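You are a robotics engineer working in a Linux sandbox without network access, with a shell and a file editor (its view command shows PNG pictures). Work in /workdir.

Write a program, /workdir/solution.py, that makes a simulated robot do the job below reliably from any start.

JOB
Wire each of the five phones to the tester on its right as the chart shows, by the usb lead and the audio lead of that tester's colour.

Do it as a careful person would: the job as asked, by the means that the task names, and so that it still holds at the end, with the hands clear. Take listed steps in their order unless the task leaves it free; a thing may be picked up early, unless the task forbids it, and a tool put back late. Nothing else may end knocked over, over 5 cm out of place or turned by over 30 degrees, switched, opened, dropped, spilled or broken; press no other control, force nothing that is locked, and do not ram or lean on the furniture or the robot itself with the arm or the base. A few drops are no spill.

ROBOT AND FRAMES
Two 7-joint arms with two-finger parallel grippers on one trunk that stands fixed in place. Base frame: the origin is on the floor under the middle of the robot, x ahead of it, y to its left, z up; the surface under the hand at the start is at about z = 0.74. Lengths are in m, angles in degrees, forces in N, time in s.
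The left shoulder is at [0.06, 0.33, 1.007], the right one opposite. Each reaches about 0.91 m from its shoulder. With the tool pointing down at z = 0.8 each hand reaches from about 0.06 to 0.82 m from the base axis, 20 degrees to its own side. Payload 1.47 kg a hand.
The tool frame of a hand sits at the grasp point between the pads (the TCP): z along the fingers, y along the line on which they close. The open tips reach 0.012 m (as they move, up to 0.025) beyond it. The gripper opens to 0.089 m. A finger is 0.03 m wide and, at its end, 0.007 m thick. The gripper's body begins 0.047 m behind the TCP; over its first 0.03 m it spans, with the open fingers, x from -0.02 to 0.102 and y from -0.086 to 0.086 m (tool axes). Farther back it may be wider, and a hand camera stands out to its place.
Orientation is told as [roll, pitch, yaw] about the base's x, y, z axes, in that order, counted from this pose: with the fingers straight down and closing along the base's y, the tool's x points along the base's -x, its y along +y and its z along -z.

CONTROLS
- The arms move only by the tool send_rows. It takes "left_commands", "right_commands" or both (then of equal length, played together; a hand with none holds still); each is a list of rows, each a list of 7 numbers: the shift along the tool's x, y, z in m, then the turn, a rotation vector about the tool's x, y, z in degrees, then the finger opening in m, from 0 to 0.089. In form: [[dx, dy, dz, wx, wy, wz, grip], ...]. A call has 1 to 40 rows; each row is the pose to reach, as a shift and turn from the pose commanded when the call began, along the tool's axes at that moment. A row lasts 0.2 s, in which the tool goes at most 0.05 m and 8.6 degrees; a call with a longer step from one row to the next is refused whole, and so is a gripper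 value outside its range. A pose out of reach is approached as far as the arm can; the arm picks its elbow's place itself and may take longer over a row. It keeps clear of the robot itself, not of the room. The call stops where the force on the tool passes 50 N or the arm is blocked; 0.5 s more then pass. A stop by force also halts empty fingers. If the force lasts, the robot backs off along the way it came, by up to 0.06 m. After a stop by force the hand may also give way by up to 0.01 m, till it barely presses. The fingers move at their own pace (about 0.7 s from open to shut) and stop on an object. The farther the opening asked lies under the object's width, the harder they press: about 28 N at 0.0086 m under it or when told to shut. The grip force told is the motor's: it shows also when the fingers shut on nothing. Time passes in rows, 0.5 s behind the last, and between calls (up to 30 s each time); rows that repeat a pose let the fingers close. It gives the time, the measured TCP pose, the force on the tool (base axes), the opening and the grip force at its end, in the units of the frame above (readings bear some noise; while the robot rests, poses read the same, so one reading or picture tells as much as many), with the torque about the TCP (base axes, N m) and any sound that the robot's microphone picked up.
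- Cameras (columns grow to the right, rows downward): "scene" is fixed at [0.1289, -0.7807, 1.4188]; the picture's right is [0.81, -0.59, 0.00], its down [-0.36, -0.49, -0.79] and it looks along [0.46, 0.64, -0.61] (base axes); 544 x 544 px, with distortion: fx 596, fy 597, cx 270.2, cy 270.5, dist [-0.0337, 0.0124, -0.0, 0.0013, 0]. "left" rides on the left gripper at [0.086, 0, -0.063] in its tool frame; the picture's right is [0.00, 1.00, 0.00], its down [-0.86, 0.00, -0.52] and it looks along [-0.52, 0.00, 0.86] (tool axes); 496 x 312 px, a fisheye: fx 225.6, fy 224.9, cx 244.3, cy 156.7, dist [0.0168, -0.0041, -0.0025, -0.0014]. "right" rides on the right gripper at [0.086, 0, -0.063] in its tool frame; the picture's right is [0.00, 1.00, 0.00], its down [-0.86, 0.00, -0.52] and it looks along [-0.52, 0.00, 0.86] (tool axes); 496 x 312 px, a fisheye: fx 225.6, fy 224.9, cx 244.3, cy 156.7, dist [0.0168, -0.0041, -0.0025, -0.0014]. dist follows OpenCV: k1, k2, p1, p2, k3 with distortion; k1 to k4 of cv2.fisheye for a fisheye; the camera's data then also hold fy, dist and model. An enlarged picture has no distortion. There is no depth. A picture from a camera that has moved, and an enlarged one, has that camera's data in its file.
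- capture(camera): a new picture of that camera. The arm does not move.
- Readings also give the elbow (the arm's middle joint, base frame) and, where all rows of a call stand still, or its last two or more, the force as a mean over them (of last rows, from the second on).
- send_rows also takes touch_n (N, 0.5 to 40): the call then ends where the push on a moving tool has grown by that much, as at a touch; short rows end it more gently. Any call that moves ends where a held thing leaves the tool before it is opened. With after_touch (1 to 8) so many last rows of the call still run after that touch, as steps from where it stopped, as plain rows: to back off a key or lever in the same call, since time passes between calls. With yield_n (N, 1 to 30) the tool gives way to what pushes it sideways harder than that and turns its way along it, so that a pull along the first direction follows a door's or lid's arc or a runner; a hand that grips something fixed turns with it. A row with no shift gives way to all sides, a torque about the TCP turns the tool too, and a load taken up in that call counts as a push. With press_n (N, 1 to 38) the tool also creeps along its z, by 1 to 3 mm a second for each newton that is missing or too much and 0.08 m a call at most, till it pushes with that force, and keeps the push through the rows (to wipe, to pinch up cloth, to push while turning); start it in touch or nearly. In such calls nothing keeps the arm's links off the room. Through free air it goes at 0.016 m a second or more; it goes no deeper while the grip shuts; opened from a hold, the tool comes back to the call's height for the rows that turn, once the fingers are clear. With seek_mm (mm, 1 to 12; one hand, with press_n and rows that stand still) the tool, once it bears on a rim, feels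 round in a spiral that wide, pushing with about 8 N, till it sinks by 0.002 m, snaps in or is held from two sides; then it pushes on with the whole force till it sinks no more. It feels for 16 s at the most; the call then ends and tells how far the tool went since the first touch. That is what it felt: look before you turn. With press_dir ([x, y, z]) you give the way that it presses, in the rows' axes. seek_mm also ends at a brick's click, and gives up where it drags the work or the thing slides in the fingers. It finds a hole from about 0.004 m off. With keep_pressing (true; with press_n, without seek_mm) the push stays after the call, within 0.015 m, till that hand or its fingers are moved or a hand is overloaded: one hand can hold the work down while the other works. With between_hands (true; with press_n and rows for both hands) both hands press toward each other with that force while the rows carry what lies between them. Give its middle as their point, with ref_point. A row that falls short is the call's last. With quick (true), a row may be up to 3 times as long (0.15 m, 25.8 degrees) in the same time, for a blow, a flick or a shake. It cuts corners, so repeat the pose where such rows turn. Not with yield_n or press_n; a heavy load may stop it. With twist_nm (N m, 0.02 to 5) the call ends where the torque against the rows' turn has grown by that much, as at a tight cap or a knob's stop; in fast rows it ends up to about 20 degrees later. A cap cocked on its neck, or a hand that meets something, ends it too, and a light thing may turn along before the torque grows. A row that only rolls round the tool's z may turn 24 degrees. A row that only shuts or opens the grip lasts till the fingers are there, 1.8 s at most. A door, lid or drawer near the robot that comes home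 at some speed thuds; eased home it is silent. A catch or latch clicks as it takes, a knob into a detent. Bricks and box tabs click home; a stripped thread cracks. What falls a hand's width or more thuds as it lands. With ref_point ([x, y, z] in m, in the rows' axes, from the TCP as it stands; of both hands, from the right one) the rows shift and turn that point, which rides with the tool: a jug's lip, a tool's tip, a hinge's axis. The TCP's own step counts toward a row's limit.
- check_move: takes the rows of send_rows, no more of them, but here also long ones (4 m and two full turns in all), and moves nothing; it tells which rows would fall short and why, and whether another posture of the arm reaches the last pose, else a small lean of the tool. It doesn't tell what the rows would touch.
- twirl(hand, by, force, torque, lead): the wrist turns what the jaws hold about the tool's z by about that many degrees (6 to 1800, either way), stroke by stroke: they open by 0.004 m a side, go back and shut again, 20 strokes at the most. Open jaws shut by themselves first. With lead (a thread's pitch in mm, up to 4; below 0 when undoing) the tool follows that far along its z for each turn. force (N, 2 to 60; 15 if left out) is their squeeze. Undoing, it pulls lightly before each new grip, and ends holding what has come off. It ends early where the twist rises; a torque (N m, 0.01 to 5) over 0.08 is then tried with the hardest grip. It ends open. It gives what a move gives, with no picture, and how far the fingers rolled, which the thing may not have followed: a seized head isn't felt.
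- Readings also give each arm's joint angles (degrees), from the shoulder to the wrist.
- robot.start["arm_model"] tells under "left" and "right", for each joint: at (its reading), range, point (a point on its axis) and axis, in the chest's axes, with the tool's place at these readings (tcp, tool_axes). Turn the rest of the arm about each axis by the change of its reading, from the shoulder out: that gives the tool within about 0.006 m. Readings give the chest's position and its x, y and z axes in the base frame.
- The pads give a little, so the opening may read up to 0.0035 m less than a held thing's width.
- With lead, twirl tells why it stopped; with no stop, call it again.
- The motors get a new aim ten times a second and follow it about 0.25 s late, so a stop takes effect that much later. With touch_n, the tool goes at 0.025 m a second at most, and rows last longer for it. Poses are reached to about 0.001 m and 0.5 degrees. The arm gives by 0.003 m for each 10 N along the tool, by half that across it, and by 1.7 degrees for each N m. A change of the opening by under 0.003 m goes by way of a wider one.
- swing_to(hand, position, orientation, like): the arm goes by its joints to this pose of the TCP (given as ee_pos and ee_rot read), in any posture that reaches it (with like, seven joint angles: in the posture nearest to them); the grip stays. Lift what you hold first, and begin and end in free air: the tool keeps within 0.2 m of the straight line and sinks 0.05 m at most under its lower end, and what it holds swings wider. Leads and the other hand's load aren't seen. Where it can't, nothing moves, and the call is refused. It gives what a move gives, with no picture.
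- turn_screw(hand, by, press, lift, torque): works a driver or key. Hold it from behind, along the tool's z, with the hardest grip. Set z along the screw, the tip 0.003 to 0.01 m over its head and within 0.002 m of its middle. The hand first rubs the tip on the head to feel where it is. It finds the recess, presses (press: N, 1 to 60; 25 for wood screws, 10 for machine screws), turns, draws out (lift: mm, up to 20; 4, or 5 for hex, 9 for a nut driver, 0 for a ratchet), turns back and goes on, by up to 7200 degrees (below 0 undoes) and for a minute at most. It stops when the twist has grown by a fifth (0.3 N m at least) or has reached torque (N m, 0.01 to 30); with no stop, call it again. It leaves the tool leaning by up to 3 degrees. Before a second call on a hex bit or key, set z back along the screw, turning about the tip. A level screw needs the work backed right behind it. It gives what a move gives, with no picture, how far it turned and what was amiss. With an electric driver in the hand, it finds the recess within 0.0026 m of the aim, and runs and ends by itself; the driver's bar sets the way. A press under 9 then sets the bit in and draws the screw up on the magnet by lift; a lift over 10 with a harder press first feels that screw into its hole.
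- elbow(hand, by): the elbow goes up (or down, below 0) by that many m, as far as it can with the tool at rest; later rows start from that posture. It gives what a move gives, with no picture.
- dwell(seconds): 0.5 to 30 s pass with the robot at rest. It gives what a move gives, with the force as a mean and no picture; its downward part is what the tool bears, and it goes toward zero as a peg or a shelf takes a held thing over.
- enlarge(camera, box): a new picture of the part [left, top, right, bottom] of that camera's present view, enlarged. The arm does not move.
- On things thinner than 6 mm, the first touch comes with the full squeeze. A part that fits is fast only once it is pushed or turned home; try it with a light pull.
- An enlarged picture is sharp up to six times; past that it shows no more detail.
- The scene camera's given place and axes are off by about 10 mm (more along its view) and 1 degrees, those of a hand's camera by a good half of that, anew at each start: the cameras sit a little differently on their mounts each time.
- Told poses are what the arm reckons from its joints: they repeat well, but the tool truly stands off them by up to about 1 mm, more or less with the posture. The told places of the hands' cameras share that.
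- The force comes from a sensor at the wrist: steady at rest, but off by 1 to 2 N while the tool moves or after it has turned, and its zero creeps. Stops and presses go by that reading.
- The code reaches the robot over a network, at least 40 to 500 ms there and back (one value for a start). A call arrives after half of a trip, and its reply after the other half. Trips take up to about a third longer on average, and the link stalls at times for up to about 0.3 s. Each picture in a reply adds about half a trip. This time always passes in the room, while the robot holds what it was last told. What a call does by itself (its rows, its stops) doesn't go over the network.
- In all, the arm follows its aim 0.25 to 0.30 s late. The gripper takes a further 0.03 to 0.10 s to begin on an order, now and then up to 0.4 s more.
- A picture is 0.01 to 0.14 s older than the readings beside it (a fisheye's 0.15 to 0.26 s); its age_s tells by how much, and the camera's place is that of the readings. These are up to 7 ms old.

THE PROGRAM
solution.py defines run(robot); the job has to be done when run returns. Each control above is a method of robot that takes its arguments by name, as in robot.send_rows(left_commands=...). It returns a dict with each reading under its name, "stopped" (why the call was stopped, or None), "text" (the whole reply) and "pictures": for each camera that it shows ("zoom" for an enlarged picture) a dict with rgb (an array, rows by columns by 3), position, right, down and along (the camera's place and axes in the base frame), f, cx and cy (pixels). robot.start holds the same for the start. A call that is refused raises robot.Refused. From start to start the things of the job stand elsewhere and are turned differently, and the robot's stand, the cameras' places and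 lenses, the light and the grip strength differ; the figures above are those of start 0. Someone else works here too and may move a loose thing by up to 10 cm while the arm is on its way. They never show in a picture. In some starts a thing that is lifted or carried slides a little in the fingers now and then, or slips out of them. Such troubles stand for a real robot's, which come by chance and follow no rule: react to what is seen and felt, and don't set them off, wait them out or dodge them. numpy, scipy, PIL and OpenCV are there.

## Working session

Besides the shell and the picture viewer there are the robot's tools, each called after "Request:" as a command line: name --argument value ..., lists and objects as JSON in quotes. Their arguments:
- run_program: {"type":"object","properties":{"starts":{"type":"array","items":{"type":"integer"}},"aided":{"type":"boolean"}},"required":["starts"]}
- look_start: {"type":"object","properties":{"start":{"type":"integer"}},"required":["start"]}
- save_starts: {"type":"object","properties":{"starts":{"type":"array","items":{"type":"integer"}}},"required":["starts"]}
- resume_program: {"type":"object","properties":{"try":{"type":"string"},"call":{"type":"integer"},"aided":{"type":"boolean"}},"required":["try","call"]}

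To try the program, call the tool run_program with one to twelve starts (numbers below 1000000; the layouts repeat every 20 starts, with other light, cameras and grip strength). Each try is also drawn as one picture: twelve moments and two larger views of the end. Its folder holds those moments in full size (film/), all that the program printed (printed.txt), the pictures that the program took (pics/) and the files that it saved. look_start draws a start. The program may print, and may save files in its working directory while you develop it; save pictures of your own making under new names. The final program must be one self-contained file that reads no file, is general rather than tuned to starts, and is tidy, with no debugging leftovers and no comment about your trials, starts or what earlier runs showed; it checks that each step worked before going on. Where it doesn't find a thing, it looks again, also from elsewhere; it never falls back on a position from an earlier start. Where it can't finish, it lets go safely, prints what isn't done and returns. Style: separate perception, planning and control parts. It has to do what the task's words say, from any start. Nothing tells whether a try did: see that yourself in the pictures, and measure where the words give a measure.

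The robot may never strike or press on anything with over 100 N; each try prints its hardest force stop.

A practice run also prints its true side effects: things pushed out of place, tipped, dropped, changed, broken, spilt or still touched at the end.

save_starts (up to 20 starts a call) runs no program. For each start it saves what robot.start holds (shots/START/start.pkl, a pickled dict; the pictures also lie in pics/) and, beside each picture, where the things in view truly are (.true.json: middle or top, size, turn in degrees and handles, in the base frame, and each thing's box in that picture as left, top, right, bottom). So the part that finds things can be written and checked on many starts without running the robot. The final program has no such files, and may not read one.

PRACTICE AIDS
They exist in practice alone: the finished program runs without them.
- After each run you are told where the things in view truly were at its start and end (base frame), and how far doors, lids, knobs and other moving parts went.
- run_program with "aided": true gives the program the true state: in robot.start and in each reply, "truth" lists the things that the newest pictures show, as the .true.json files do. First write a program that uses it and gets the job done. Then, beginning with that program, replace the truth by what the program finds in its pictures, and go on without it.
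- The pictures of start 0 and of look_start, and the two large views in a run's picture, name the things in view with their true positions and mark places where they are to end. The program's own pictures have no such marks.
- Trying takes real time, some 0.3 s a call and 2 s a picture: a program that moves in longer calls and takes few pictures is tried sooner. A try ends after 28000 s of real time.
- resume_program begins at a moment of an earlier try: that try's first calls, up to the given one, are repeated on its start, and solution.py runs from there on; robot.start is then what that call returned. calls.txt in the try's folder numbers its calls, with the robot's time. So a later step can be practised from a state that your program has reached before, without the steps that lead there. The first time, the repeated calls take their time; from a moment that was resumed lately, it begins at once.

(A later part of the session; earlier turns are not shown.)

```bash
cd /workdir && cat src/60_skills.py
```

```text
# ======================================================================================
# Control: the steps of the job
# ======================================================================================

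TOUCH_FORCE, SNAG_FORCE, PUSH_FORCE = 4, 6, 16
PARTING_HEIGHT = BODY_HEIGHT + 2.5 * MM
READY_GAP = 0.046           # between the face and a plug that is being aimed
DEEPEST_SAG = 0.014         # of a cable that lies beyond the table's edge
STEEPEST_PITCH = -27 * DEG  # of a hand before a socket
SWING_ROWS = 4              # in which a hanging lead swings to and fro
ROUNDS = 130

# For the pictures in which the rack is sought: ahead and aside of the robot, height, and pitch in degrees.
SEARCH_POSES = [(0.44, 0.25, 0.29, -10), (0.36, 0.16, 0.33, -20), (0.48, 0.32, 0.30, -10)]
# For the pictures that calibrate a hand's camera: station, distance, height, then yaw, pitch and roll in degrees.
CALIBRATION_POSES = [(1, 0.17, 0.17, 0, -10, 0), (1, 0.07, 0.07, -15, -5, 0), (1, 0.07, 0.07, 45, -5, 0),
                     (1, 0.07, 0.07, 0, -10, 18), (1, 0.07, 0.07, 0, -10, -18), (1, 0.07, 0.07, 0, -32, 0),
                     (2, 0.07, 0.06, 0, 0, 0), (1, 0.07, 0.06, 0, 0, 0)]
# For the pictures of the table: the left hand's place, height and pitch in degrees, and how far aside it looks.
SURVEY_POSES = [(-0.14 + 0.24j, 0.28, 15, (0.12, 0.37)), (-0.17 + 0.29j, 0.30, 10, (0.15, 0.46)),
                (-0.10 + 0.20j, 0.30, 20, (0.10, 0.40))]
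# For the pictures of a wired station: the hand's offset from it, and how far a plug that is home may seem to stand out.
SEAT_CHECKS = [(-0.02, 1.2 * MM), (-0.04 + 0.03j, 1.6 * MM), (-0.03 - 0.02j, 2.2 * MM)]


class Worker:
    """Carries out the steps that the planner picks, and checks each of them."""

    def __init__(self, robot):
        self.body = Body(robot)
        self.hands = list(self.body.hands.values())
        self.progress = self.arms = None

    # ---- Getting one's bearings

    def set_up(self):
        """Finds the rack and calibrates the hands' cameras on its sockets, from one place or another."""
        views = []
        for ahead, aside, height, pitch in SEARCH_POSES:
            for hand in self.hands:
                hand.use_frame(Frame(NOMINAL_TABLE_Z * UP), np.zeros(6))
                hand.opening = WIDE_OPEN
            self.rise({hand: pose_at(complex(ahead, hand.sign * aside), height, pitch=pitch * DEG) for hand in self.hands})
            views += [hand.look() for hand in self.hands]
            found = find_rack(views) or find_rack(views[-2:])
            log('rack', found)  #DBG
            if found and self.calibrate_on(*found):
                return
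        raise Setback("the rack of stations is not to be seen")

    def calibrate_on(self, rack, colours):
        sockets, shots = sockets_of(colours), []
        for hand in self.hands:
            hand.use_frame(rack, hand.mount_error)
        for station, distance, height, *angles in CALIBRATION_POSES:
            yaw, pitch, roll = np.radians(angles)
            middles = {hand: 1j * hand.sign * station * STATION_PITCH for hand in self.hands}
            self.body.travel({hand: pose_at(middle - distance * heading(hand.sign * yaw), height,
                                            hand.sign * yaw, pitch, hand.sign * roll) for hand, middle in middles.items()})
            shots += [(hand.side, hand.look_at(above(middle + np.array([-0.08j, 0.08j]), SOCKET_HEIGHT)).picture,
                       [socket for socket in sockets if abs(socket.left - middle.imag) < 0.07])
                      for hand, middle in middles.items()]
        fitted = calibrate(rack, shots)
        log('cal', fitted and [(f.origin, round(f.yaw / DEG, 2), e) for f, e in fitted.values()])  #DBG
        save('cal', (rack, shots, fitted))  #DBG
        if fitted:
            self.progress, self.arms = Progress(sockets), [Arm(side, fitted["left"][0]) for side in SIDES]
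            for hand in self.hands:
                hand.use_frame(*fitted[hand.side])
        return bool(fitted)

    # ---- Looking and getting about

    def rise(self, goals):
        """Takes the hands to poses high over the table, where the arms can be put in order."""
        for hand in self.hands:
            if hand.pose[2] > 0.24:
                hand.mend_posture()
        self.body.travel(goals)

    def approach(self, hand, goal):
        """Brings one empty hand to its work while the other gets out of its way."""
        other, = (other for other in self.hands if other is not hand)
        aside = pose_at(under(other.frame.from_base([0.42, other.sign * 0.44, 0])), 0.3, yaw=other.sign * 20 * DEG)
        if hand not in self.body.travel({hand: goal, other: aside}):
            raise Setback("the hand did not get to its place")

    def survey(self, variant):
        """Looks at the whole table from above, with both hands."""
        place, height, pitch, asides = SURVEY_POSES[variant % len(SURVEY_POSES)]
        for hand in self.hands:
            hand.opening = WIDE_OPEN if hand.pose[2] > 0.055 else hand.opening
        self.body.travel({hand: pose_at(complex(place.real, hand.sign * place.imag), height, pitch=pitch * DEG)
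                          for hand in self.hands})
        views = [hand.look_at(above(lattice([-0.37, 0], [hand.sign * aside]), 0)) for hand in self.hands for aside in asides]
        for hand in self.hands:
            if hand.pose[2] > 0.24:
                hand.mend_posture()
        half_width = max(asides) + 0.19
        save('survey', (views, set(self.progress.seated), half_width))  #DBG
        return Table(views, Grid(complex(-0.41, -half_width), complex(-0.004, half_width), 0.8 * MM))

    def look_closely(self, hand, pose, height, expected=()):
        """Hovers over a pose with open fingers and looks at what lies there."""
        place, yaw = under(pose), pose[5]
        hand.opening = 0.06
        self.approach(hand, raised(pose, HOVER_HEIGHT))
        view = hand.look_at(above(place + lattice([-0.05, 0.045], [-0.045, 0.045]) * heading(yaw), 0))
        low, high = place - 0.06 - 0.06j, place + 0.06 + 0.06j
        save('close', (view, low, high, height, set(self.progress.seated)))  #DBG
        return Table([view], Grid(low, complex(min(high.real, -0.004), high.imag), 0.4 * MM), height, expected)

    def check_seats(self, sockets):
        """Looks at these sockets from above, and again from elsewhere while one looks wrong;
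        gives those in which a plug is seated."""
        seated = set(sockets)
        for colour in dict.fromkeys(socket.colour for socket in sockets):
            doubtful = [socket for socket in sockets if socket.colour == colour]
            for offset, limit in SEAT_CHECKS:
                try:
                    doubtful = doubtful and self.check_station(doubtful, offset, limit)
                except Setback as e:
                    log('SETBACK seat', e)  #DBG
                    self.let_go()
            seated -= set(doubtful)
        return seated

    def check_station(self, sockets, offset, limit):
        """Gives those of the sockets whose plugs are missing or stand out; the latter are pushed on."""
        middle = 1j * np.mean([socket.left for socket in sockets])
        arm = max(self.arms, key=lambda arm: arm.outwards(middle))
        hand = self.body.hands[arm.side]
        self.approach(hand, pose_at(middle + offset, 0.13))
        view = hand.look_at(above(middle + lattice([-0.04], [-0.08, 0.08]), SOCKET_HEIGHT))
        save('seat', (view, sockets))  #DBG
        gaps = {socket: seat_gap(view, socket) for socket in sockets}
        log('gaps', sockets[0].colour, [(s.kind, g and round(g * 1e3, 1)) for s, g in gaps.items()])  #DBG
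        for socket in (socket for socket, gap in gaps.items() if gap and gap > limit):
            self.press_home(arm, socket, gaps[socket])
        return [socket for socket, gap in gaps.items() if gap is None or gap > limit]

    # ---- Taking and letting go

    def take(self, hand, grasp, depth=4 * MM):
        """Goes down round a thing, to the grasp's height or till the fingers feel the table, and shuts
        them; gives its width. Fingers that land on its edge try again, opened wider."""
        def sink():
            hand.go(grasp.pose(grasp.height or -depth), speed=0.01, smoothing=1, touch_n=TOUCH_FORCE)

        def is_above(height):
            return hand.measured_pose()[2] > grasp.pose(height)[2]

        if self.come_down(hand, grasp) if grasp.entry is None else self.part_cables(hand, grasp):
            sink()
        if is_above(4.5 * MM) and not is_above(0.015):
            hand.go(raised(hand.pose, hand.pose[2] + 4 * MM), smoothing=1)
            hand.grip(grasp.opening + 9 * MM)
            sink()
        if is_above(6.5 * MM):
            raise Setback("the fingers did not get down to the table")
        return hand.grip(0.0)

    def come_down(self, hand, grasp):
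        """Brings open fingers down round a thing, to just over the table; tells whether they got there."""
        near, low = grasp.pose(0.02), grasp.pose(0.008)
        hand.opening = grasp.opening
        return self.body.play({hand: np.vstack([along_legs([hand.pose, raised(near, 0.05), near], speed=0.08),
                                                along_legs([near, low], speed=0.04)])})

    def part_cables(self, hand, grasp):
        """Brings shut fingers down beside raised cables and over a plug, and opens them there, so that
        no cable gets between them; tells whether they got there."""
        beside = replace(grasp, place=grasp.entry).pose(PARTING_HEIGHT)
        hand.opening = 1 * MM
        if not hand.go(raised(beside, 0.05), speed=0.06, rest=1):
            return False
        if not hand.go(beside, speed=0.025, smoothing=1, touch_n=TOUCH_FORCE):
            hand.go(raised(hand.pose, hand.pose[2] + 2 * MM), smoothing=1)
        hand.go(raised(grasp.pose(0), hand.pose[2]), speed=0.025, smoothing=1, touch_n=TOUCH_FORCE)
        hand.grip(grasp.opening)
        return True

    def carry(self, hand, *waypoints):
        """Moves what a hand holds, gently enough that a snagged cable pulls no plug out."""
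        width = hand.width
        if hand.pose[2] < 5 * MM:
            hand.go(raised(hand.pose, 7 * MM), speed=0.03, smoothing=1)
        if hand.width < 0.6 * width or not hand.go(*waypoints, speed=0.05, smoothing=1, rest=1, touch_n=SNAG_FORCE):
            raise Setback("the lead is caught or has slipped")
        if hand.width < 0.6 * width:
            raise Setback("the lead has slipped")

    def put_down(self, hand):
        """Lowers to the table what a hand holds, opens the fingers and raises them."""
        if hand.width > 0.8 * MM and hand.pose[2] > 5 * MM:
            hand.go(raised(hand.pose, 2 * MM), touch_n=TOUCH_FORCE)
        self.release(hand)

    def release(self, hand):
        hand.grip(hand.width + 5 * MM, raised(hand.pose, max(hand.pose[2], HOVER_HEIGHT)))

    def let_go(self):
        """Ends whatever the hands were doing; what they hold is put down clear of the rack."""
        for hand in self.hands:
            if hand.opening == 0:
                if hand.pose[2] > 0.02 and hand.pose[0] > -0.06:
                    hand.go(advanced(hand.pose, -0.06 - hand.pose[0]), speed=0.04)
                self.put_down(hand)
            elif hand.pose[2] < 0.055:
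                hand.go(raised(hand.pose, HOVER_HEIGHT))

    # ---- Moving a lead

    def move(self, step):
        hand, grasp = self.body.hands[step.arm.side], step.grasp
        table = self.look_closely(hand, grasp.pose(0), CABLE_RADIUS)
        shift = find_cable_again(table, step.end.socket.colour, step.piece)
        log('move', short(step), 'grasp', cmm(grasp.place), round(grasp.yaw / DEG), 'open %.1f' % (grasp.opening * 1000), grasp.height, 'shift', shift is not None and cmm(shift), 'landing', cmm(step.landing))  #DBG
        if shift is None:
            raise Setback("the lead is no longer where it was")
        width = self.take(hand, replace(grasp, place=grasp.place + shift), depth=DEEPEST_SAG)
        if not 0.27 * step.width < width < step.width + 1.1 * MM:
            raise Setback("the fingers did not get just that lead")
        self.carry(hand, *step.way)
        if step.flight and not hand.go(*step.flight, speed=0.14, smoothing=SWING_ROWS):
            raise Setback("the lead has slipped")
        self.put_down(hand)

    # ---- Plugging in

    def plug_in(self, step):
        hand, socket = self.body.hands[step.arm.side], step.end.socket
        reach = self.take_plug(hand, step)
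        ready = advanced(np.append(socket.point - reach, [0, hand.pose[4], 0]), -READY_GAP + 0.1 * hand.pose[4])
        self.carry(hand, raised(hand.pose, CARRY_HEIGHT), raised(ready, CARRY_HEIGHT), ready)
        home = self.aim(hand, socket, reach)
        snapped = home is not None and self.push_home(hand, socket, home)
        if not snapped and hand.width > 6 * MM:
            hand.go(advanced(hand.pose, ready[0] - hand.pose[0]), speed=0.04)
            self.carry(hand, raised(hand.pose, CARRY_HEIGHT), pose_at(step.refuge - GRASP_BACK / 3, CARRY_HEIGHT, 0, hand.pose[4]))
            raise Setback("the plug did not go in")
        self.release(hand)
        if not snapped and not self.check_seats([socket]):
            raise Setback("the plug has slipped")

    def take_plug(self, hand, step):
        """Finds the plug again and takes it; gives the way from the finger tips to the front of its body."""
        plug, socket, record = step.end.plug, step.end.socket, self.progress.records[step.end.socket.key]
        pose = pose_at(plug.at(plug.length / 2 - GRASP_BACK), 0, *step.arm.way_to_hold(plug, socket))
        table = self.look_closely(hand, pose, BODY_HEIGHT / 2, [plug])
        alike = [seen for seen in table.plugs(plug.colour) if abs(seen.middle - plug.middle) < 0.015
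                 or seen.unlikeness(socket.kind) < plug.unlikeness(socket.kind) + 2]
        log('close', short(step), 'was', cmm(plug.middle), round(plug.yaw / DEG), [(cmm(p.middle), round(p.yaw / DEG), '%.1fx%.1f m%.2f' % (p.length * 1e3, p.width * 1e3, p.misfit)) for p in table.plugs(plug.colour)])  #DBG
        if not alike:
            raise Setback("the plug is no longer where it was")
        plug = min(alike, key=lambda seen: abs(seen.middle - plug.middle) / 0.01 + seen.unlikeness(socket.kind))
        hold, room = step.arm.way_to_hold(plug, socket), Room(table, self.progress.seated)
        grasp = hold and plug_grasp(plug, hold[0], room)[1]
        if not grasp:
            raise Setback("the plug cannot be taken as it lies")
        if len(record.setbacks) % 2 == 0:
            grasp = parting_grasp(plug, grasp, socket, room)
        grasp = replace(grasp, pitch=hold[1])
        log('grasp', 'open %.1f' % (grasp.opening * 1000), grasp.height, np.round(np.degrees(hold)), '' if grasp.entry is None else 'PART %.0f' % (1000 * ((grasp.entry - grasp.place) / heading(grasp.yaw)).imag))  #DBG
        width = self.take(hand, grasp)
        on_its_side = abs(width - BODY_HEIGHT) < 1.1 * MM
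        if on_its_side and socket.kind != "audio":
            self.tip_over(hand, step.refuge, (-1) ** record.steps)
            raise Setback("the plug lay on its side")
        if not on_its_side and abs(width - PLUGS[socket.kind].width) > 1.1 * MM:
            raise Setback("the fingers did not get just the plug")
        tips, height = hand.measured_pose(), PLUGS[socket.kind].width if on_its_side else BODY_HEIGHT
        if grasp.entry is not None:
            self.carry(hand, replace(grasp, place=grasp.entry).pose(7 * MM))
        return np.array([((plug.front - under(tips)) / heading(plug.yaw)).real, 0, height / 2 - tips[2]])

    def tip_over(self, hand, place, way):
        """Lets a plug that is held on its side down aslant, to the left or the right, so that it comes to lie flat."""
        aslant = pose_at(place, 0.032, hand.sign * 5 * DEG, roll=way * 40 * DEG)
        self.carry(hand, raised(hand.pose, CARRY_HEIGHT), raised(aslant, CARRY_HEIGHT), aslant)
        hand.grip(0.025, pose_at(place, HOVER_HEIGHT))

    def aim(self, hand, socket, reach):
        """Looks at a held plug and its socket; gives the pose at which it will be home and level,
        or None if it is not in the fingers as it should be."""
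        pitch = hand.pose[4]
        hand.pose = hand.measured_pose()
        front = hand.pose[:3] + reach
        view = hand.look_at([*above(under(front) + lattice([-0.04], [-0.015, 0.015]), front[2]), socket.point + 0.014 * UP])
        save('held', (view, None, socket, front))  #DBG
        held = find_held_plug(view, socket, front)
        if held is None:
            return None
        contrast, mouth = find_socket(view, socket, 3 * MM)
        log('held', 'reach', mm(reach), 'plug', mm(held[0] - front), 'droop %.1f' % (held[1] / DEG), 'mouth', contrast > LEAST_CONTRAST and mm(mouth - socket.point))  #DBG
        front, droop = held
        tilt = max(-droop, STEEPEST_PITCH - pitch) if abs(droop) > 2.5 * DEG else 0
        target = above(1j * (mouth[1] if contrast > LEAST_CONTRAST else socket.left), SOCKET_HEIGHT)
        return np.append(target - turn(pitch=tilt) @ (front - hand.pose[:3]), [0, pitch + tilt, 0])

    def push(self, hand, home, *lead_in):
        """Pushes on towards a pose and a little beyond; tells whether the plug snapped in."""
        start = [hand.pose, *lead_in]
        path = along_legs([start[-1], advanced(home, 7 * MM)], 0.01, smoothing=1)
        self.body.play({hand: np.vstack([along_legs(start, 0.025, smoothing=1), path]) if lead_in else path}, touch_n=PUSH_FORCE)
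        log('push', self.body.heard("snap"), mm(hand.measured_pose() - home))  #DBG
        return self.body.heard("snap")

    def seek(self, hand, home):
        """Feels round for the mouth with a plug that bears on the rim; tells whether it snapped in."""
        ahead = tool_frame(hand.pose)[1][0]
        self.body.play({hand: hand.pose[None]}, press_n=PUSH_FORCE, seek_mm=4, press_dir=ahead.tolist())
        hand.pose = hand.measured_pose()
        log('seek', self.body.heard("snap"), mm(hand.measured_pose() - home))  #DBG
        return self.body.heard("snap")

    def push_home(self, hand, socket, home):
        """Pushes the plug in; tells whether it snapped home. One that jams on its way is let go for a moment,
        so that its socket lines it up."""
        shape = PLUGS[socket.kind]
        entered = home[0] - 0.55 * shape.pin_length
        snapped = self.push(hand, home, advanced(home, -shape.pin_length - 5 * MM))
        if not snapped and hand.pose[0] < entered and hand.width > 6 * MM:
            snapped = self.seek(hand, home)
        for _ in range(2):
            if not snapped and hand.pose[0] > entered and hand.width > 6 * MM:
                hand.go(advanced(hand.measured_pose(), -1.5 * MM), smoothing=1)
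                hand.grip(hand.width + 3 * MM, np.append(hand.pose[0] - 2 * MM, home[1:]))
                snapped = hand.grip(0.0) > 6 * MM and self.push(hand, home)
        hand.go(hand.measured_pose(), smoothing=1)
        return snapped

    def press_home(self, arm, socket, gap):
        """Takes a plug that stands out of its socket and pushes it on. If it does not snap, it is drawn
        out, which frees a cable that may be pinched before it, and put in again."""
        hand, pitch = self.body.hands[arm.side], min(arm.pitches_at(socket), key=abs, default=0.0)
        home = pose_at(1j * socket.left - GRASP_BACK - 4 * MM, SOCKET_HEIGHT - 3 * MM, 0, pitch)
        hand.opening = PLUGS[socket.kind].width + 5 * MM
        self.approach(hand, raised(advanced(home, -gap), HOVER_HEIGHT))
        if hand.go(advanced(home, -gap), touch_n=TOUCH_FORCE) and hand.grip(0.0) > 6 * MM:
            if not self.push(hand, home):
                hand.go(advanced(home, -READY_GAP), speed=0.02, smoothing=1, rest=3)
                if not self.push_home(hand, socket, home):
                    raise Setback("the plug did not go in again")
            hand.go(hand.measured_pose(), smoothing=1)
        self.release(hand)

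    # ---- The whole job

    def attempt(self, step):
        """Carries out a step; tells whether it worked."""
        try:
            self.move(step) if isinstance(step, Move) else self.plug_in(step)
        except Setback as setback:
            log('SETBACK', short(step), setback)  #DBG
            self.let_go()
            return False
        return True

    def work(self):
        self.set_up()
        vain_looks = 0
        for _ in range(ROUNDS):
            step = Planner(self.survey(vain_looks), self.progress, self.arms).next_step()
            if step:
                worked = self.attempt(step)
                self.progress.note(step, worked)
            if self.body.pop_heard:
                self.body.pop_heard = False
                log('POP')  #DBG
                self.progress.seated = self.check_seats([socket for socket in self.progress.sockets if socket in self.progress.seated])
            vain_looks = 0 if step else vain_looks + 1
            if not self.progress.open_sockets or vain_looks == len(SURVEY_POSES):
                believed, self.progress.seated = self.progress.seated, self.check_seats(self.progress.sockets)
                if self.progress.seated == believed or not self.progress.open_sockets:
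                    break
                vain_looks = 0

    def withdraw(self):
        self.let_go()
        self.body.travel({hand: pose_at(under(hand.frame.from_base([0.42, hand.sign * 0.28, 0])), 0.3, hand.sign * 10 * DEG)
                          for hand in self.hands})


def run(robot):
    worker = Worker(robot)
    for part in (worker.work, worker.withdraw):
        try:
            part()
        except (Setback, robot.Refused) as trouble:
            print(f"Broke off: {trouble}.")
    if worker.progress is None:
        print("Not done: no lead is plugged in.")
    else:
        print("\n".join(f"Not done: {socket}." for socket in worker.progress.open_sockets) or "All plugs are seated.")
```

```bash
cd /workdir && cat src/30_leads.py
```

```text
# ======================================================================================
# Perception: plugs and cables
# ======================================================================================

TRACE_STEP = 4 * MM
HALF_SHADE = 0.955          # between the light on the upper and on the lower cable at a crossing


@dataclass(eq=False)
class Plug:
    """A plug's body as seen: its middle on the table, the way that it points and its size."""
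    colour: str
    middle: complex
    yaw: float
    length: float
    width: float
    misfit: float = 0.0

    def at(self, offsets):
        return self.middle + offsets * heading(self.yaw)

    @property
    def front(self):
        return self.at(self.length / 2)

    @property
    def tail(self):
        return self.at(-self.length / 2 - RELIEF_LENGTH)

    def unlikeness(self, kind):
        """How badly its size fits that kind, lying flat or on its side, in mm."""
        shape = PLUGS[kind]
        across = min(abs(self.width - shape.width), abs(self.width - BODY_HEIGHT) + 1.5 * MM)
        return (across + 0.4 * abs(self.length - shape.length)) / MM

    @property
    def kind(self):
        return min(PLUGS, key=self.unlikeness)

    def outline(self, margin=0.0):
        return self.at(rectangle(-self.length / 2 - margin, self.length / 2 + margin, self.width / 2 + margin))

    def gaps_to(self, places):
        """How far places lie outside of its body and its sleeve."""
        offsets = (places - self.middle) / heading(self.yaw)
        return np.maximum(outside_of_plug(offsets, self.length, self.width, 0j), -offsets.real - self.length / 2 - RELIEF_LENGTH)

    def pin_outline(self):
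        shape = PLUGS[self.kind]
        return self.at(rectangle(0, self.length / 2 + shape.pin_length, shape.mouth[0]))


def outside_of_plug(offsets, length, width, slant):
    """How far offsets lie outside of the outline of a rounded body and its sleeve, seen at a slant."""
    ahead, left = offsets.real, np.abs(offsets.imag)
    sweep = slant * BODY_HEIGHT / 3
    normal = 1j * heading(np.angle(slant))
    body = reduce(np.maximum, [np.abs(ahead) - length / 2 - abs(sweep.real), left - width / 2 - abs(sweep.imag),
                               np.abs((offsets / normal).real) - abs(normal.real) * length / 2 - abs(normal.imag) * width / 2])
    radius = np.interp(ahead, [-length / 2 - RELIEF_LENGTH, -length / 2], [2 * MM, SLEEVE_RADIUS])
    return np.minimum(body, np.maximum(left - radius * np.hypot(1, slant.imag), ahead))


def fit_plug(patch, guess):
    """Fits the outline of a plug to its colour in the patch. Other cables may cover it or lie beside it."""
    window = Grid(-0.021 - 0.014j, 0.022 + 0.0141j, 0.7 * MM)
    places = guess.at(window.places)
    own, other = own_and_other([patch.grid.read(strength, places) for strength in patch.strengths], guess.colour)
    trusted = np.maximum(1 - 2 * cv2.dilate(other, disc(1)), 0) * patch.grid.read(patch.seen, places)
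    slant = patch.slant(guess.middle) / heading(guess.yaw)

    def misfits(values, softness):
        outside = outside_of_plug((window.places - under(values)) / heading(values[2]), *values[3:], slant)
        gap = own - (0.5 - 0.5 * np.tanh(outside / softness))
        weights = trusted / (1 + (gap > 0) * np.square(np.square(np.maximum(outside, 0) / (2.5 * softness))))
        return np.append(gap * weights, (values[3:] - [0.023, 0.012]) / (4 * MM))

    values = np.array([0, 0, 0, guess.length, guess.width])
    for softness in (1.3 * MM, 0.7 * MM):
        fit = least_squares(misfits, values, x_scale=[MM, MM, 0.1, MM, MM], args=(softness,), max_nfev=10, ftol=3e-3)
        values = fit.x
    inside = outside_of_plug((window.places - under(values)) / heading(values[2]), *values[3:], slant) < 0
    misfit = np.sqrt(2 * fit.cost / (trusted[inside].sum() + 1)) + 0.3 * (1 - np.sum(own[inside]) / (inside.sum() + 1))
    return Plug(guess.colour, guess.at(under(values)), wrap(guess.yaw + values[2]), *values[3:], misfit)


def plug_guesses(grid, strengths, colour):
    """Rough plugs, the likeliest first: thick spots of a colour with a cable behind and none around."""
    own, other = own_and_other(strengths, colour)
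    other = cv2.dilate(other, disc(grid.cells(1 * MM)))
    bridged = np.maximum(own, np.minimum(cv2.morphologyEx(own, cv2.MORPH_CLOSE, disc(grid.cells(3.5 * MM))), other))
    thickness = cv2.distanceTransform((bridged > 0.5).astype(np.uint8), cv2.DIST_L2, 3) * grid.cell
    stride = grid.cells(1.6 * MM)
    middles = grid.places[::stride, ::stride][thickness[::stride, ::stride] > 3.1 * MM]
    middles = middles[::1 + len(middles) // 800]
    if not len(middles):
        return []
    maybe_own = np.maximum(bridged, 0.6 * other)
    yaws, widths = np.arange(0, 2 * np.pi, 12 * DEG), (0.0095, 0.015)
    aheads, sides = np.array([-9, -4.5, 0, 4.5, 9]) * MM, np.array([-1, 1])
    scores = []
    for width in widths:
        parts = [(1.0, maybe_own, lattice(aheads, sides * (width / 2 - 1.5 * MM))),
                 (0.5, maybe_own, lattice([-0.016, -0.019, -0.022], [0])),
                 (-0.5, own, lattice(aheads, sides * (width / 2 + 4 * MM))),
                 (-0.4, own, lattice([0.0175], [-0.003, 0, 0.003])),
                 (-0.3, own, lattice([-0.019], sides * 0.006))]
        scores.append(sum(weight * grid.read(image, middles[:, None, None] + np.outer(heading(yaws), offsets)).mean(axis=-1)
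                          for weight, image, offsets in parts))
    scores, guesses = np.array(scores), []
    while scores.max() > 0.9 and len(guesses) < 8:
        which, where, way = np.unravel_index(np.argmax(scores), scores.shape)
        guesses.append(Plug(colour, middles[where], yaws[way], 0.023, widths[which]))
        offsets = (middles - middles[where]) / heading(yaws[way])
        scores[:, (np.abs(offsets.real) < 0.018) & (np.abs(offsets.imag) < 0.008)] = 0
    return guesses


def trace_cable(grid, ridge, start, yaw, ends=()):
    """Follows a cable from a start by a beam search. For each plug of ends that a cable of the right
    length can reach, and under None for the best open path, gives (share of it seen, path)."""
    turns = np.array([0, -6, 6, -14, 14, -26, 26]) * DEG
    places, ways, scores = np.array([start]), heading([yaw]), np.zeros(1)
    history, results = [], {}

    def path_to(index):
        path = []
        for earlier, parents in reversed(history):
            path.append(earlier[index])
            index = parents[index]
        return np.array([start, *path[::-1]])

    for count in range(1, round(1.08 * CABLE_LENGTH / TRACE_STEP) + 1):
        ways = ways[:, None] * heading(turns)
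        gains = grid.read(ridge, places[:, None, None] + ways[..., None] * [TRACE_STEP / 2, TRACE_STEP]).mean(axis=-1)
        scores = (scores[:, None] + gains - 1.2 * turns ** 2).ravel()
        places, ways = (places[:, None] + TRACE_STEP * ways).ravel(), ways.ravel()
        order = np.argsort(-scores)
        cells = np.round(places / (2.5 * MM))
        keys = 1e6 * cells.real + 1e2 * cells.imag + np.round(np.angle(ways) / (15 * DEG))
        kept = order[np.sort(np.unique(keys[order], return_index=True)[1])[:200]]
        places, ways, scores = places[kept], ways[kept], scores[kept]
        history.append((places, kept // len(turns)))
        length = count * TRACE_STEP
        if count == round(0.88 * CABLE_LENGTH / TRACE_STEP):
            results[None] = scores[0] / count, path_to(0)
        for end in ends if length > 0.82 * CABLE_LENGTH else []:
            misses = np.abs((places - end.tail) / (3 * MM)) ** 2 + np.abs((ways - heading(end.yaw)) / 0.5) ** 2
            shares = (scores - misses - ((length - CABLE_LENGTH) / 0.015) ** 2) / count
            if shares.max() > results.get(end, (0.5,))[0]:
                results[end] = shares.max(), path_to(shares.argmax())
    return results


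@dataclass(eq=False)
class End:
    """A loose end of a lead: its socket, its plug if that is seen, and its cable's path from there on in even steps."""
    socket: Socket
    plug: Plug = None
    path: np.ndarray = None


@dataclass(eq=False)
class Lead:
    """A lead that is not yet fully plugged in."""
    ends: list
    whole: bool             # whether its cable is followed all the way from one loose plug to the other
    covered: np.ndarray = None      # the places at which other leads are seen to lie on it

    @property
    def key(self):
        return self.ends[0].socket.key

    @property
    def colour(self):
        return self.ends[0].socket.colour

    @property
    def half_wired(self):
        return len(self.ends) == 1

    @property
    def plugs(self):
        return [end.plug for end in self.ends if end.plug]

    @property
    def paths(self):
        return [end.path for end in self.ends if end.path is not None]

    @cached_property
    def cable(self):
        """Places in small steps all along its cable."""
        return np.concatenate([np.interp(np.arange(0, len(path) - 1, 0.25), range(len(path)), path)
                               for path in self.paths[:1 if self.whole else 2]])

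    @cached_property
    def course(self):
        """Places all along its cable and its plugs."""
        return np.concatenate([self.cable[::2], *(np.linspace(plug.tail, plug.front, 20) for plug in self.plugs)])

    def gaps_to(self, places):
        """How far places lie outside of its outline."""
        return reduce(np.minimum, (plug.gaps_to(places) for plug in self.plugs),
                      np.abs(places[:, None] - self.cable).min(axis=1) - CABLE_RADIUS)

    def is_covered_at(self, plug):
        return np.any(np.abs(self.covered - plug.middle) < plug.length / 2)


class Table:
    """What some views show of the leads on the table."""

    def __init__(self, views, grid, height=BODY_HEIGHT / 2, expected=()):
        """The expected plugs are sought first, where they were last seen."""
        self.grid, self.expected = grid, expected
        self.patches = [Patch(view, grid, height) for view in views]
        self.strengths = np.zeros((len(COLOURS), *grid.shape), np.float32)
        self.chroma, nearest = np.zeros(grid.shape, np.float32), np.full(grid.shape, np.inf, np.float32)
        for patch in self.patches:
            aside = np.abs(grid.places[0].imag - patch.eye.imag)
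            better = (cv2.erode(patch.seen, disc(3)) > 0.99) & (aside < nearest)
            for whole, part in [(self.strengths, patch.strengths), (self.chroma, patch.chroma), (nearest, aside)]:
                np.copyto(whole, part, where=better)
        self.found = {}

    def plugs(self, colour):
        """The loose plugs of a colour."""
        if colour not in self.found:
            plugs, expected = [], [plug for plug in self.expected if plug.colour == colour]
            for guess in expected + plug_guesses(self.grid, self.strengths, colour):
                corners = guess.at(lattice([-0.022, 0.018], [-0.012, 0.012]))
                plug = fit_plug(max(self.patches, key=lambda patch: self.grid.read(patch.seen, corners).sum()
                                    - abs(patch.slant(guess.middle))), guess)
                is_new = all(abs(plug.middle - other.middle) > 7 * MM for other in plugs)
                on_table = plug.middle.real < PLATE_FRONT and abs(plug.middle.imag) < TABLE_HALF_WIDTH + 0.02
                if is_new and on_table and plug.misfit < 0.45 and plug.unlikeness(plug.kind) < 4 + 3 * (guess in expected):
                    plugs.append(plug)
            self.found[colour] = plugs
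        return self.found[colour]

    def ridge(self, colour):
        """High along the middle of that colour's cables, and fair where they may be hidden or out of sight."""
        own, other = own_and_other(self.strengths, colour)
        hidden = np.maximum(other, self.grid.places.real < TABLE_FRONT - 0.06)
        return cv2.GaussianBlur(np.maximum(own, 0.55 * hidden), (0, 0), 0.7 * MM / self.grid.cell)

    def leads(self, colour, sockets, seated):
        """The leads of a colour that have open sockets; the plugs seen are shared out by size and cable."""
        groups = [group for name in WIRING
                  if (group := [socket for socket in sockets if socket.key == (colour, name) and socket not in seated])]
        if not groups:
            return []
        plugs, ridge = self.plugs(colour)[:6], self.ridge(colour)
        traces = {plug: trace_cable(self.grid, ridge, plug.tail, plug.yaw + np.pi, set(plugs) - {plug}) for plug in plugs}

        def readings(sockets):
            for pair in product([None, *plugs], repeat=len(sockets)):
                seen = [plug for plug in pair if plug]
                if len(set(seen)) < len(seen):
                    continue
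                links = [(*traces[one][other], one) for one in seen for other in seen if other in traces[one]]
                if links:
                    share, path, start = max(links, key=lambda link: link[0])
                    paths = {plug: path if plug is start else path[::-1] for plug in seen}
                else:
                    share = max((traces[plug][None][0] for plug in seen), default=0.6)
                    paths = {plug: traces[plug][None][1] for plug in seen}
                cost = 25 * (0.8 - share) + sum(plug.unlikeness(socket.kind) + 3 * plug.misfit if plug else 8
                                                for plug, socket in zip(pair, sockets))
                if len(seen) == 2:
                    cost += 4 * (not links) + 0.5 * (seen[0].middle.imag < seen[1].middle.imag)
                yield cost, Lead([End(socket, plug, paths.get(plug)) for socket, plug in zip(sockets, pair)], bool(links))

        def shares_no_plug(choice):
            seen = [plug for _, lead in choice for plug in lead.plugs]
            return len(set(seen)) == len(seen)

        choices = filter(shares_no_plug, product(*(list(readings(group)) for group in groups)))
        leads = [lead for _, lead in min(choices, key=lambda choice: sum(cost for cost, _ in choice))]
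        for lead in leads:
            if lead.half_wired and not lead.plugs:
                lead.ends[0].path = self.path_to_rack(next(socket for socket in seated if socket.key == lead.key))
        leads = [lead for lead in leads if lead.paths]
        for lead in leads:
            lead.covered = np.concatenate([self.hidden_places(lead), *(self.underpasses(lead, other) for other in leads if other is not lead)])
        return leads

    def path_to_rack(self, socket):
        """The path of the cable that hangs from a socket, from its far end on, or None."""
        tail = complex(-PLUGS[socket.kind].length - RELIEF_LENGTH, socket.left)
        slant = min((patch.slant(tail) for patch in self.patches), key=abs)
        start = tail + slant * (SOCKET_HEIGHT - BODY_HEIGHT / 2)
        share, path = trace_cable(self.grid, self.ridge(socket.colour), start, np.pi)[None]
        return path[::-1] if share > 0.55 else None

    def hidden_places(self, lead):
        """Where other colours show instead of a lead."""
        own, other = own_and_other([self.grid.read(strength, lead.course) for strength in self.strengths], lead.colour)
        return lead.course[(other > 0.5) & (own < 0.4)]

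    def underpasses(self, lead, other):
        """Where a lead passes under another of its colour: there it is shaded more than that one."""
        crossings, count = ndimage.label(other.gaps_to(lead.course) < 0.7 * MM)
        places = [lead.course[crossings == number + 1].mean() for number in range(count)]
        return [place for place in places if self.light_on(lead, other, place) < self.light_on(other, lead, place) - 0.035]

    def light_on(self, lead, other, place):
        """How bright a lead's cable is right beside the other lead at a crossing, compared with farther off."""
        near = np.abs(lead.cable - place) < 0.035
        cable, across = lead.cable[near], 0.5j * MM * heading(np.angle(np.gradient(lead.cable)[near]))
        gaps = other.gaps_to(cable)
        beside, clear = (0.5 * MM < gaps) & (gaps < 2.5 * MM), gaps > 5.5 * MM
        if np.abs(lead.cable - place).min() > 4 * MM and any(plug.gaps_to(place) < MM for plug in lead.plugs) or not (beside.any() and clear.any()):
            return HALF_SHADE
        chroma = self.grid.read(self.chroma, cable + np.outer([-1, 0, 1], across)).max(axis=0)
        return chroma[beside].mean() / (np.median(chroma[clear]) + 1e-6)


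def find_cable_again(table, colour, piece):
    """The small shift at which a piece of cable shows in another view, or None."""
    shifts = lattice(*[np.arange(-0.008, 0.0081, 0.0005)] * 2)
    shares = table.grid.read(table.ridge(colour), shifts[:, None] + piece).mean(axis=1) - 8 * np.abs(shifts)
    return shifts[shares.argmax()] if shares.max() > 0.62 else None


def patch_before_rack(view, point):
    """What a view shows round a point before the face, in the level plane through it."""
    low, high = under(point) - 0.045 - 0.02j, under(point) + 0.026 + 0.02j
    return Patch(view, Grid(low, complex(min(high.real, -3 * MM), high.imag), 0.3 * MM), point[2])


def find_held_plug(view, socket, front):
    """The middle of the front of a held plug's body, which should be about that point, and the angle by
    which it points down; None if it is not seen. A plug that points down looks shorter; it was taken
    with its lowest edge on the table. The sleeve tells where it is sideways, as no finger hides that."""
    shape, patch = PLUGS[socket.kind], patch_before_rack(view, front)
    plug = fit_plug(patch, Plug(socket.colour, under(front) - shape.length / 2, 0.0, shape.length, shape.width))
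    if plug.length < shape.held_length - 2 * MM:    # it may reach farther ahead than it was sought
        plug = fit_plug(patch, replace(plug, middle=plug.at((shape.held_length - plug.length) / 2), length=shape.held_length))
    rear = plug.at(-plug.length / 2)
    log('fit', cmm(plug.front - under(front)), 'yaw %.1f %.1fx%.1f m%.2f' % (plug.yaw / DEG, plug.length * 1e3, plug.width * 1e3, plug.misfit))  #DBG
    if plug.misfit > 0.5 or abs(plug.front - under(front)) > 0.016:
        return None

    slant, droops = patch.slant(rear).real, np.arange(-12, 45, 0.5) * DEG
    sines, cosines = np.sin(droops), np.cos(droops)
    changes = ((shape.length - 2 * EDGE_RADIUS) * (cosines - 1 - slant * sines)
               + (BODY_HEIGHT - 2 * EDGE_RADIUS) * (sines + slant * (cosines - 1)))
    best = np.argmin(np.abs(shape.held_length + changes - plug.length))
    rises = np.maximum(shape.pin_length * sines + (shape.mouth[1] - BODY_HEIGHT / 2) * cosines, -shape.length * sines)
    rise = max(rises[best], 0)

    lefts = front[1] + np.arange(-25, 26) * 0.2 * MM
    sleeve = lattice(rear.real - slant * BODY_HEIGHT / 3 - np.arange(1, 5) * MM, lefts).reshape(4, -1)
    weights = np.clip(patch.grid.read(patch.strengths[COLOURS.index(socket.colour)], sleeve).mean(axis=0) - 0.2, 1e-6, None)
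    ahead = plug.front.real - rise * patch.slant(plug.front).real
    return np.array([ahead, np.average(lefts, weights=weights), front[2] + rise]), droops[best]


def seat_gap(view, socket):
    """How far the plug in a socket stands out from where a seated one ends, or None if there is none."""
    shape, patch = PLUGS[socket.kind], patch_before_rack(view, socket.point)
    rear, step = complex(-shape.seated_length, socket.left), 0.25 * MM
    aheads, lefts = np.arange(0.008, -0.012, -step), np.arange(-0.012, 0.012, step)
    own = patch.grid.read(patch.strengths[COLOURS.index(socket.colour)], rear + lattice(aheads, lefts))
    widths = own.reshape(len(aheads), -1).sum(axis=1) * step
    body = np.median(widths[:16])
    if body < 0.7 * shape.width:
        return None
    end = aheads[np.argmax(widths < body - 0.3 * (shape.width - 2 * SLEEVE_RADIUS))]
    return -end - patch.slant(rear).real * BODY_HEIGHT / 3
```

```bash
cd /workdir && cat src/50_control.py src/00_head.py
```

```text
# ======================================================================================
# Control: hands
# ======================================================================================

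ROW_TIME, ROWS_PER_CALL = 0.2, 40
MAX_STEP, MAX_TURN = 0.045, 8 * DEG
HOVER_HEIGHT = 0.075        # at which the finger tips clear the rack

# Joint angles with the elbow out, which leave the wrist room to turn either way; the second
# set gives the same shape with the shoulder turned round.
POSTURES = [[-75, 48, 112, 110, -36, 95, -135], [105, -48, -68, 110, -36, 95, -135]]
ELBOW_HEIGHTS = (1.16, 1.25)
FOLDED_ELBOW = 155          # degrees, beyond which the hand may meet its own upper arm


class Setback(Exception):
    """A step did not work. The hands let go, and the table is looked at afresh."""


def tool_frame(pose):
    """The TCP and the tool's axes for a pose (x, y, z, roll, pitch, yaw) of the finger tips."""
    axes = turn(*pose[3:]) @ TOOL_DOWN
    return pose[:3] - FINGER_REACH * axes[:, 2], axes


def along_legs(waypoints, speed, smoothing=2, rest=0):
    """Poses, one for each row, along straight legs; smoothed over some rows, with some at rest after them."""
    waypoints = np.array(waypoints)
    legs = np.diff(waypoints, axis=0)
    turns = np.linalg.norm(legs[:, 3:], axis=1)
    lengths = np.linalg.norm(legs[:, :3], axis=1) + FINGER_REACH * turns
    marks = np.append(0, np.cumsum(np.maximum(lengths / min(speed * ROW_TIME, MAX_STEP), turns / MAX_TURN) + 1e-6))
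    count = int(np.ceil(marks[-1]))
    progress = np.arange(2 - smoothing, count + smoothing + rest) / count * marks[-1]
    return np.stack([np.convolve(np.interp(progress, marks, column), np.ones(smoothing) / smoothing, "valid")
                     for column in waypoints.T], axis=1)


class Hand:
    """One arm with its gripper and camera. Poses are those of the middle of the finger tips."""

    def __init__(self, body, side):
        self.body, self.side, self.sign = body, side, SIDES[side]
        self.frame, self.mount_error = Frame(NOMINAL_TABLE_Z * UP), np.zeros(6)
        self.pose = self.measured_pose()
        self.opening = min(self.width, WIDE_OPEN)
        self.first_sight = body.readings["pictures"][side], self.frame, tool_frame(self.pose)

    def reading(self, name):
        return self.body.readings[f"{self.side}_{name}"]

    @property
    def width(self):
        return self.reading("grip_width")

    def use_frame(self, frame, mount_error):
        self.frame, self.mount_error = frame, mount_error
        self.pose = self.measured_pose()

    def measured_pose(self):
        angles = np.radians(self.reading("ee_rot"))
        angles[2] = own_yaw(self.side, angles[2] - self.frame.yaw)
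        return np.append(self.frame.from_base(self.reading("ee_pos")) - FINGER_REACH * turn(*angles) @ UP, angles)

    def is_at(self, pose, slack=1):
        gap = self.measured_pose() - pose
        return np.linalg.norm(gap[:3]) < slack * 3 * MM and np.linalg.norm(wrap(gap[3:])) < slack * 1.5 * DEG

    def rows(self, poses):
        origin, axes = tool_frame(self.pose)
        rows = []
        for tcp, new_axes in map(tool_frame, poses):
            twist = Rotation.from_matrix(axes.T @ new_axes).as_rotvec(degrees=True)
            rows.append([*((tcp - origin) @ axes).tolist(), *twist.tolist(), float(self.opening)])
        return rows

    def go(self, *waypoints, speed=0.2, smoothing=2, rest=0, **options):
        """Moves through the waypoints; tells whether it got there."""
        return self.body.play({self: along_legs([self.pose, *waypoints], speed, smoothing, rest)}, **options)

    def grip(self, opening, *waypoints, speed=0.12):
        """Sets the fingers, then moves on through the waypoints, if any; gives the opening reached."""
        self.opening = min(opening, WIDE_OPEN)
        path = along_legs([self.pose, *waypoints], speed) if waypoints else [self.pose]
        self.body.play({self: np.array([self.pose, *path])})
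        return self.width

    def way_to(self, pose):
        """Waypoints to a pose, led in by a rise clear of the rack if the hand is low."""
        return [raised(self.pose, HOVER_HEIGHT), pose] if self.pose[2] < 0.055 else [pose]

    def catch_up(self, pose):
        """Gets the hand to a pose that it may have fallen short of. Close to the shoulder it first makes
        room by going ahead; elsewhere a lower elbow gives the wrist more room."""
        for attempt in range(3):
            self.pose = self.measured_pose()
            if self.is_at(pose):
                break
            if attempt and self.reading("joint angles")[3] > FOLDED_ELBOW and self.pose[2] > 0.02:
                self.go(advanced(self.pose, 0.04))
                self.body.call("elbow", hand=self.side, by=0.04)
            elif attempt:
                self.body.call("elbow", hand=self.side, by=-0.03)
            self.go(*self.way_to(pose), rest=2)
        self.pose = self.measured_pose()
        return self.is_at(pose)

    def mend_posture(self):
        """Swings the arm into its working posture if it is in another one. The hand must be high up."""
        angles = self.reading("joint angles")
        if angles[1] > 0 > angles[6] and ELBOW_HEIGHTS[0] < self.reading("elbow")[2] < ELBOW_HEIGHTS[1]:
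            return
        for posture in POSTURES:
            try:
                self.body.call("swing_to", hand=self.side, position=list(self.reading("ee_pos")),
                               orientation=list(self.reading("ee_rot")), like=posture)
                break
            except Setback as e:
                log('swing refused', e)  #DBG
                continue
        log('swung', self.side, angles, self.reading("joint angles"), self.reading("elbow"), self.body.readings['time'], self.body.readings['stopped'])  #DBG
        self.pose = self.measured_pose()

    def view_of(self, picture):
        return View(picture, self.frame, self.mount_error)

    def look(self):
        return self.view_of(self.body.robot.capture(camera=self.side)["pictures"][self.side])

    def look_at(self, points):
        """An enlarged view that holds these points, as far as the camera sees them."""
        tcp, axes = tool_frame(self.measured_pose())
        picture, first_frame, (first_tcp, first_axes) = self.first_sight
        as_at_first = first_tcp + (np.reshape(points, (-1, 3)) - tcp) @ axes @ first_axes.T
        pixels = View(picture, first_frame, self.mount_error).project(as_at_first)
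        size = np.array(picture["rgb"].shape[1::-1])
        low = np.clip(pixels.min(axis=0), 0, size - 30)
        high = np.clip(pixels.max(axis=0), low + 30, size)
        box = [int(value) for value in (*low, *high)]
        return self.view_of(self.body.robot.enlarge(camera=self.side, box=box)["pictures"]["zoom"])


class Body:
    """The link to the robot, with its newest readings."""

    def __init__(self, robot):
        self.robot, self.readings = robot, robot.start
        self.pop_heard = False      # as when a plug is pulled out
        self.hands = {side: Hand(self, side) for side in SIDES}

    def call(self, control, **arguments):
        try:
            self.readings = getattr(self.robot, control)(**arguments)
        except self.robot.Refused as refusal:
            raise Setback(f"a move was refused: {refusal}") from refusal
        self.pop_heard |= self.heard("pop")

    def heard(self, sound):
        return sound in str(self.readings.get("heard"))

    def play(self, paths, **options):
        """Plays paths of poses for one hand or both; tells whether they ran to their ends."""
        length = max(map(len, paths.values()))
        turns_far = any(np.ptp(path[:, 5]) > 160 * DEG for path in paths.values())
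        for indices in np.array_split(np.arange(length), np.ceil(length / (20 if turns_far else ROWS_PER_CALL))):
            parts = {hand: path[np.minimum(indices, len(path) - 1)] for hand, path in paths.items()}
            self.call("send_rows", **{f"{hand.side}_commands": hand.rows(part) for hand, part in parts.items()}, **options)
            arrived = not self.readings["stopped"] and all(hand.is_at(part[-1], slack=3) for hand, part in parts.items())
            for hand, part in parts.items():
                hand.pose = part[-1] if arrived else hand.measured_pose()
                log('   ', hand.side[0], '%.1f' % self.readings['time'], len(part), mm(part[-1]), 'err', mm(hand.measured_pose() - part[-1]), 'F', np.round(hand.reading('contact_force'), 1), 'w %.1f' % (hand.width * 1000), np.round(hand.reading('joint angles')).astype(int), 'e%.2f' % hand.reading('elbow')[2], (self.readings['stopped'] or '')[:110], self.readings.get('heard', ''), '' if arrived or self.readings['stopped'] else 'SHORT ' + self.readings['text'][:300].replace('\n', ' '))  #DBG
            if not arrived:
                return False
        return True

    def travel(self, goals):
        """Takes empty hands through free air to their poses, and lets them come to rest.
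        Gives the hands that got there."""
        self.play({hand: along_legs([hand.pose, *hand.way_to(goal)], speed=0.22, rest=2) for hand, goal in goals.items()})
        return [hand for hand, goal in goals.items() if hand.catch_up(goal)]


"""Wires five phones to their testers with the usb and audio leads of each tester's colour.

Each lead is lifted by its bend, which frees it from the others, and laid down in front of its
station; then its plugs are picked up one by one and pushed home. The file has four parts:
the model of the things, perception, planning and control; run() at the end ties them together.

Lengths are in m and angles in radians. Once the rack of stations is found, all places are told
in its frame: the origin lies on the table under the middle of the sockets' face, the first axis
points into the sockets, the second to the left and the third up. A place on the table is a
complex number, ahead + 1j * left, so that multiplying by heading(angle) turns it.
"""
from collections import defaultdict
from dataclasses import dataclass, field, replace
from functools import cached_property, reduce
from itertools import combinations, product

import cv2
import numpy as np
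from scipy import ndimage
from scipy.optimize import least_squares
from scipy.spatial.transform import Rotation

# ======================================================================================
# Model: the robot and the things of the job
# ======================================================================================

MM = 0.001
DEG = np.pi / 180
UP = np.array([0.0, 0.0, 1.0])

SIDES = {"left": 1, "right": -1}
TOOL_DOWN = np.diag([-1.0, 1.0, -1.0])
FINGER_REACH = 0.026        # from the TCP to the tips of nearly shut fingers
FINGER_HALF_WIDTH = 0.015
FINGER_THICKNESS = 0.007
KNUCKLE_THICKNESS = 0.028   # of a finger at the height of the sockets
WIDE_OPEN = 0.089
NOMINAL_TABLE_Z = 0.74

PAINTS = {"red": (3, 0.68), "yellow": (48, 0.75), "green": (129, 0.52), "blue": (220, 0.66), "purple": (270, 0.54)}
COLOURS = list(PAINTS)      # each paint is told by its hue in degrees and its saturation

CABLE_LENGTH = 0.32
CABLE_RADIUS = 0.0015
RELIEF_LENGTH = 0.009       # of the sleeve between a plug's body and its cable
SLEEVE_RADIUS = 0.0028
BODY_HEIGHT = 0.0076
EDGE_RADIUS = 0.002         # of a plug's body


@dataclass(frozen=True)
class PlugShape:
    width: float
    length: float
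    pin_length: float
    mouth: tuple            # half the width and half the height of its socket's mouth
    held_length: float      # of its outline, as the hand's camera sees it lying level in the fingers
    seated_length: float    # by which its body stands out from the face when it is home


PLUGS = {
    "small": PlugShape(0.0122, 0.0225, 0.007, (0.00475, 0.00185), 0.0242, 0.0225),
    "wide": PlugShape(0.0158, 0.026, 0.009, (0.00655, 0.00285), 0.0285, 0.026),
    "audio": PlugShape(0.0095, 0.0225, 0.014, (0.0023, 0.0023), 0.0231, 0.0211),
}

# For each lead: the device, the kind of plug and the offset to the left of the station's middle.
WIRING = {
    "usb": (("phone", "small", 0.0323), ("tester", "wide", -0.0265)),
    "audio": (("phone", "audio", 0.0584), ("tester", "audio", -0.0584)),
}
SOCKET_HEIGHT = 0.0358
SOCKET_RIM = 0.0007
STATION_PITCH = 0.158
PLATE_FRONT = -0.009        # the rack's base plate stands out in front of the face
TABLE_FRONT, TABLE_HALF_WIDTH = -0.3, 0.43
TESTER_OFFSET, TESTER_WIDTH, TESTER_LENGTH, TESTER_TOP = -0.0425, 0.064, 0.115, 0.049


@dataclass(frozen=True)
class Socket:
    colour: str
    lead: str
    device: str
    kind: str
    left: float

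    @property
    def key(self):
        return self.colour, self.lead

    @property
    def point(self):
        return above(1j * self.left, SOCKET_HEIGHT)

    def __str__(self):
        return f"{self.colour} {self.lead} lead into the {self.device}"


def sockets_of(colours):
    """All sockets of a rack whose testers have these colours from left to right."""
    return [Socket(colour, lead, device, kind, ((len(colours) - 1) / 2 - index) * STATION_PITCH + offset)
            for index, colour in enumerate(colours)
            for lead, ends in WIRING.items() for device, kind, offset in ends]


@dataclass(frozen=True)
class Frame:
    """A level frame, given by its origin and yaw in the robot's base frame."""
    origin: np.ndarray
    yaw: float = 0.0

    def to_base(self, points):
        return self.origin + np.asarray(points, float) @ turn(yaw=self.yaw).T

    def from_base(self, points):
        return (np.asarray(points, float) - self.origin) @ turn(yaw=self.yaw)


def heading(angle):
    return np.exp(1j * np.asarray(angle))


def wrap(angle):
    return (angle + np.pi) % (2 * np.pi) - np.pi


def turn(roll=0.0, pitch=0.0, yaw=0.0):
    return Rotation.from_euler("xyz", [roll, pitch, yaw]).as_matrix()


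def lattice(aheads, lefts):
    """All places with one of these distances ahead and one of these to the left."""
    return (np.reshape(aheads, (-1, 1)) + 1j * np.asarray(lefts)).ravel()


def rectangle(back, front, half_width):
    """The corners of a rectangle that lies along the first axis."""
    return lattice([back, front], [-half_width, half_width])[[0, 1, 3, 2]]


def above(places, height):
    """The points at that height over places on the table."""
    return np.stack(np.broadcast_arrays(np.real(places), np.imag(places), height), axis=-1)


def under(point):
    return complex(point[0], point[1])
```

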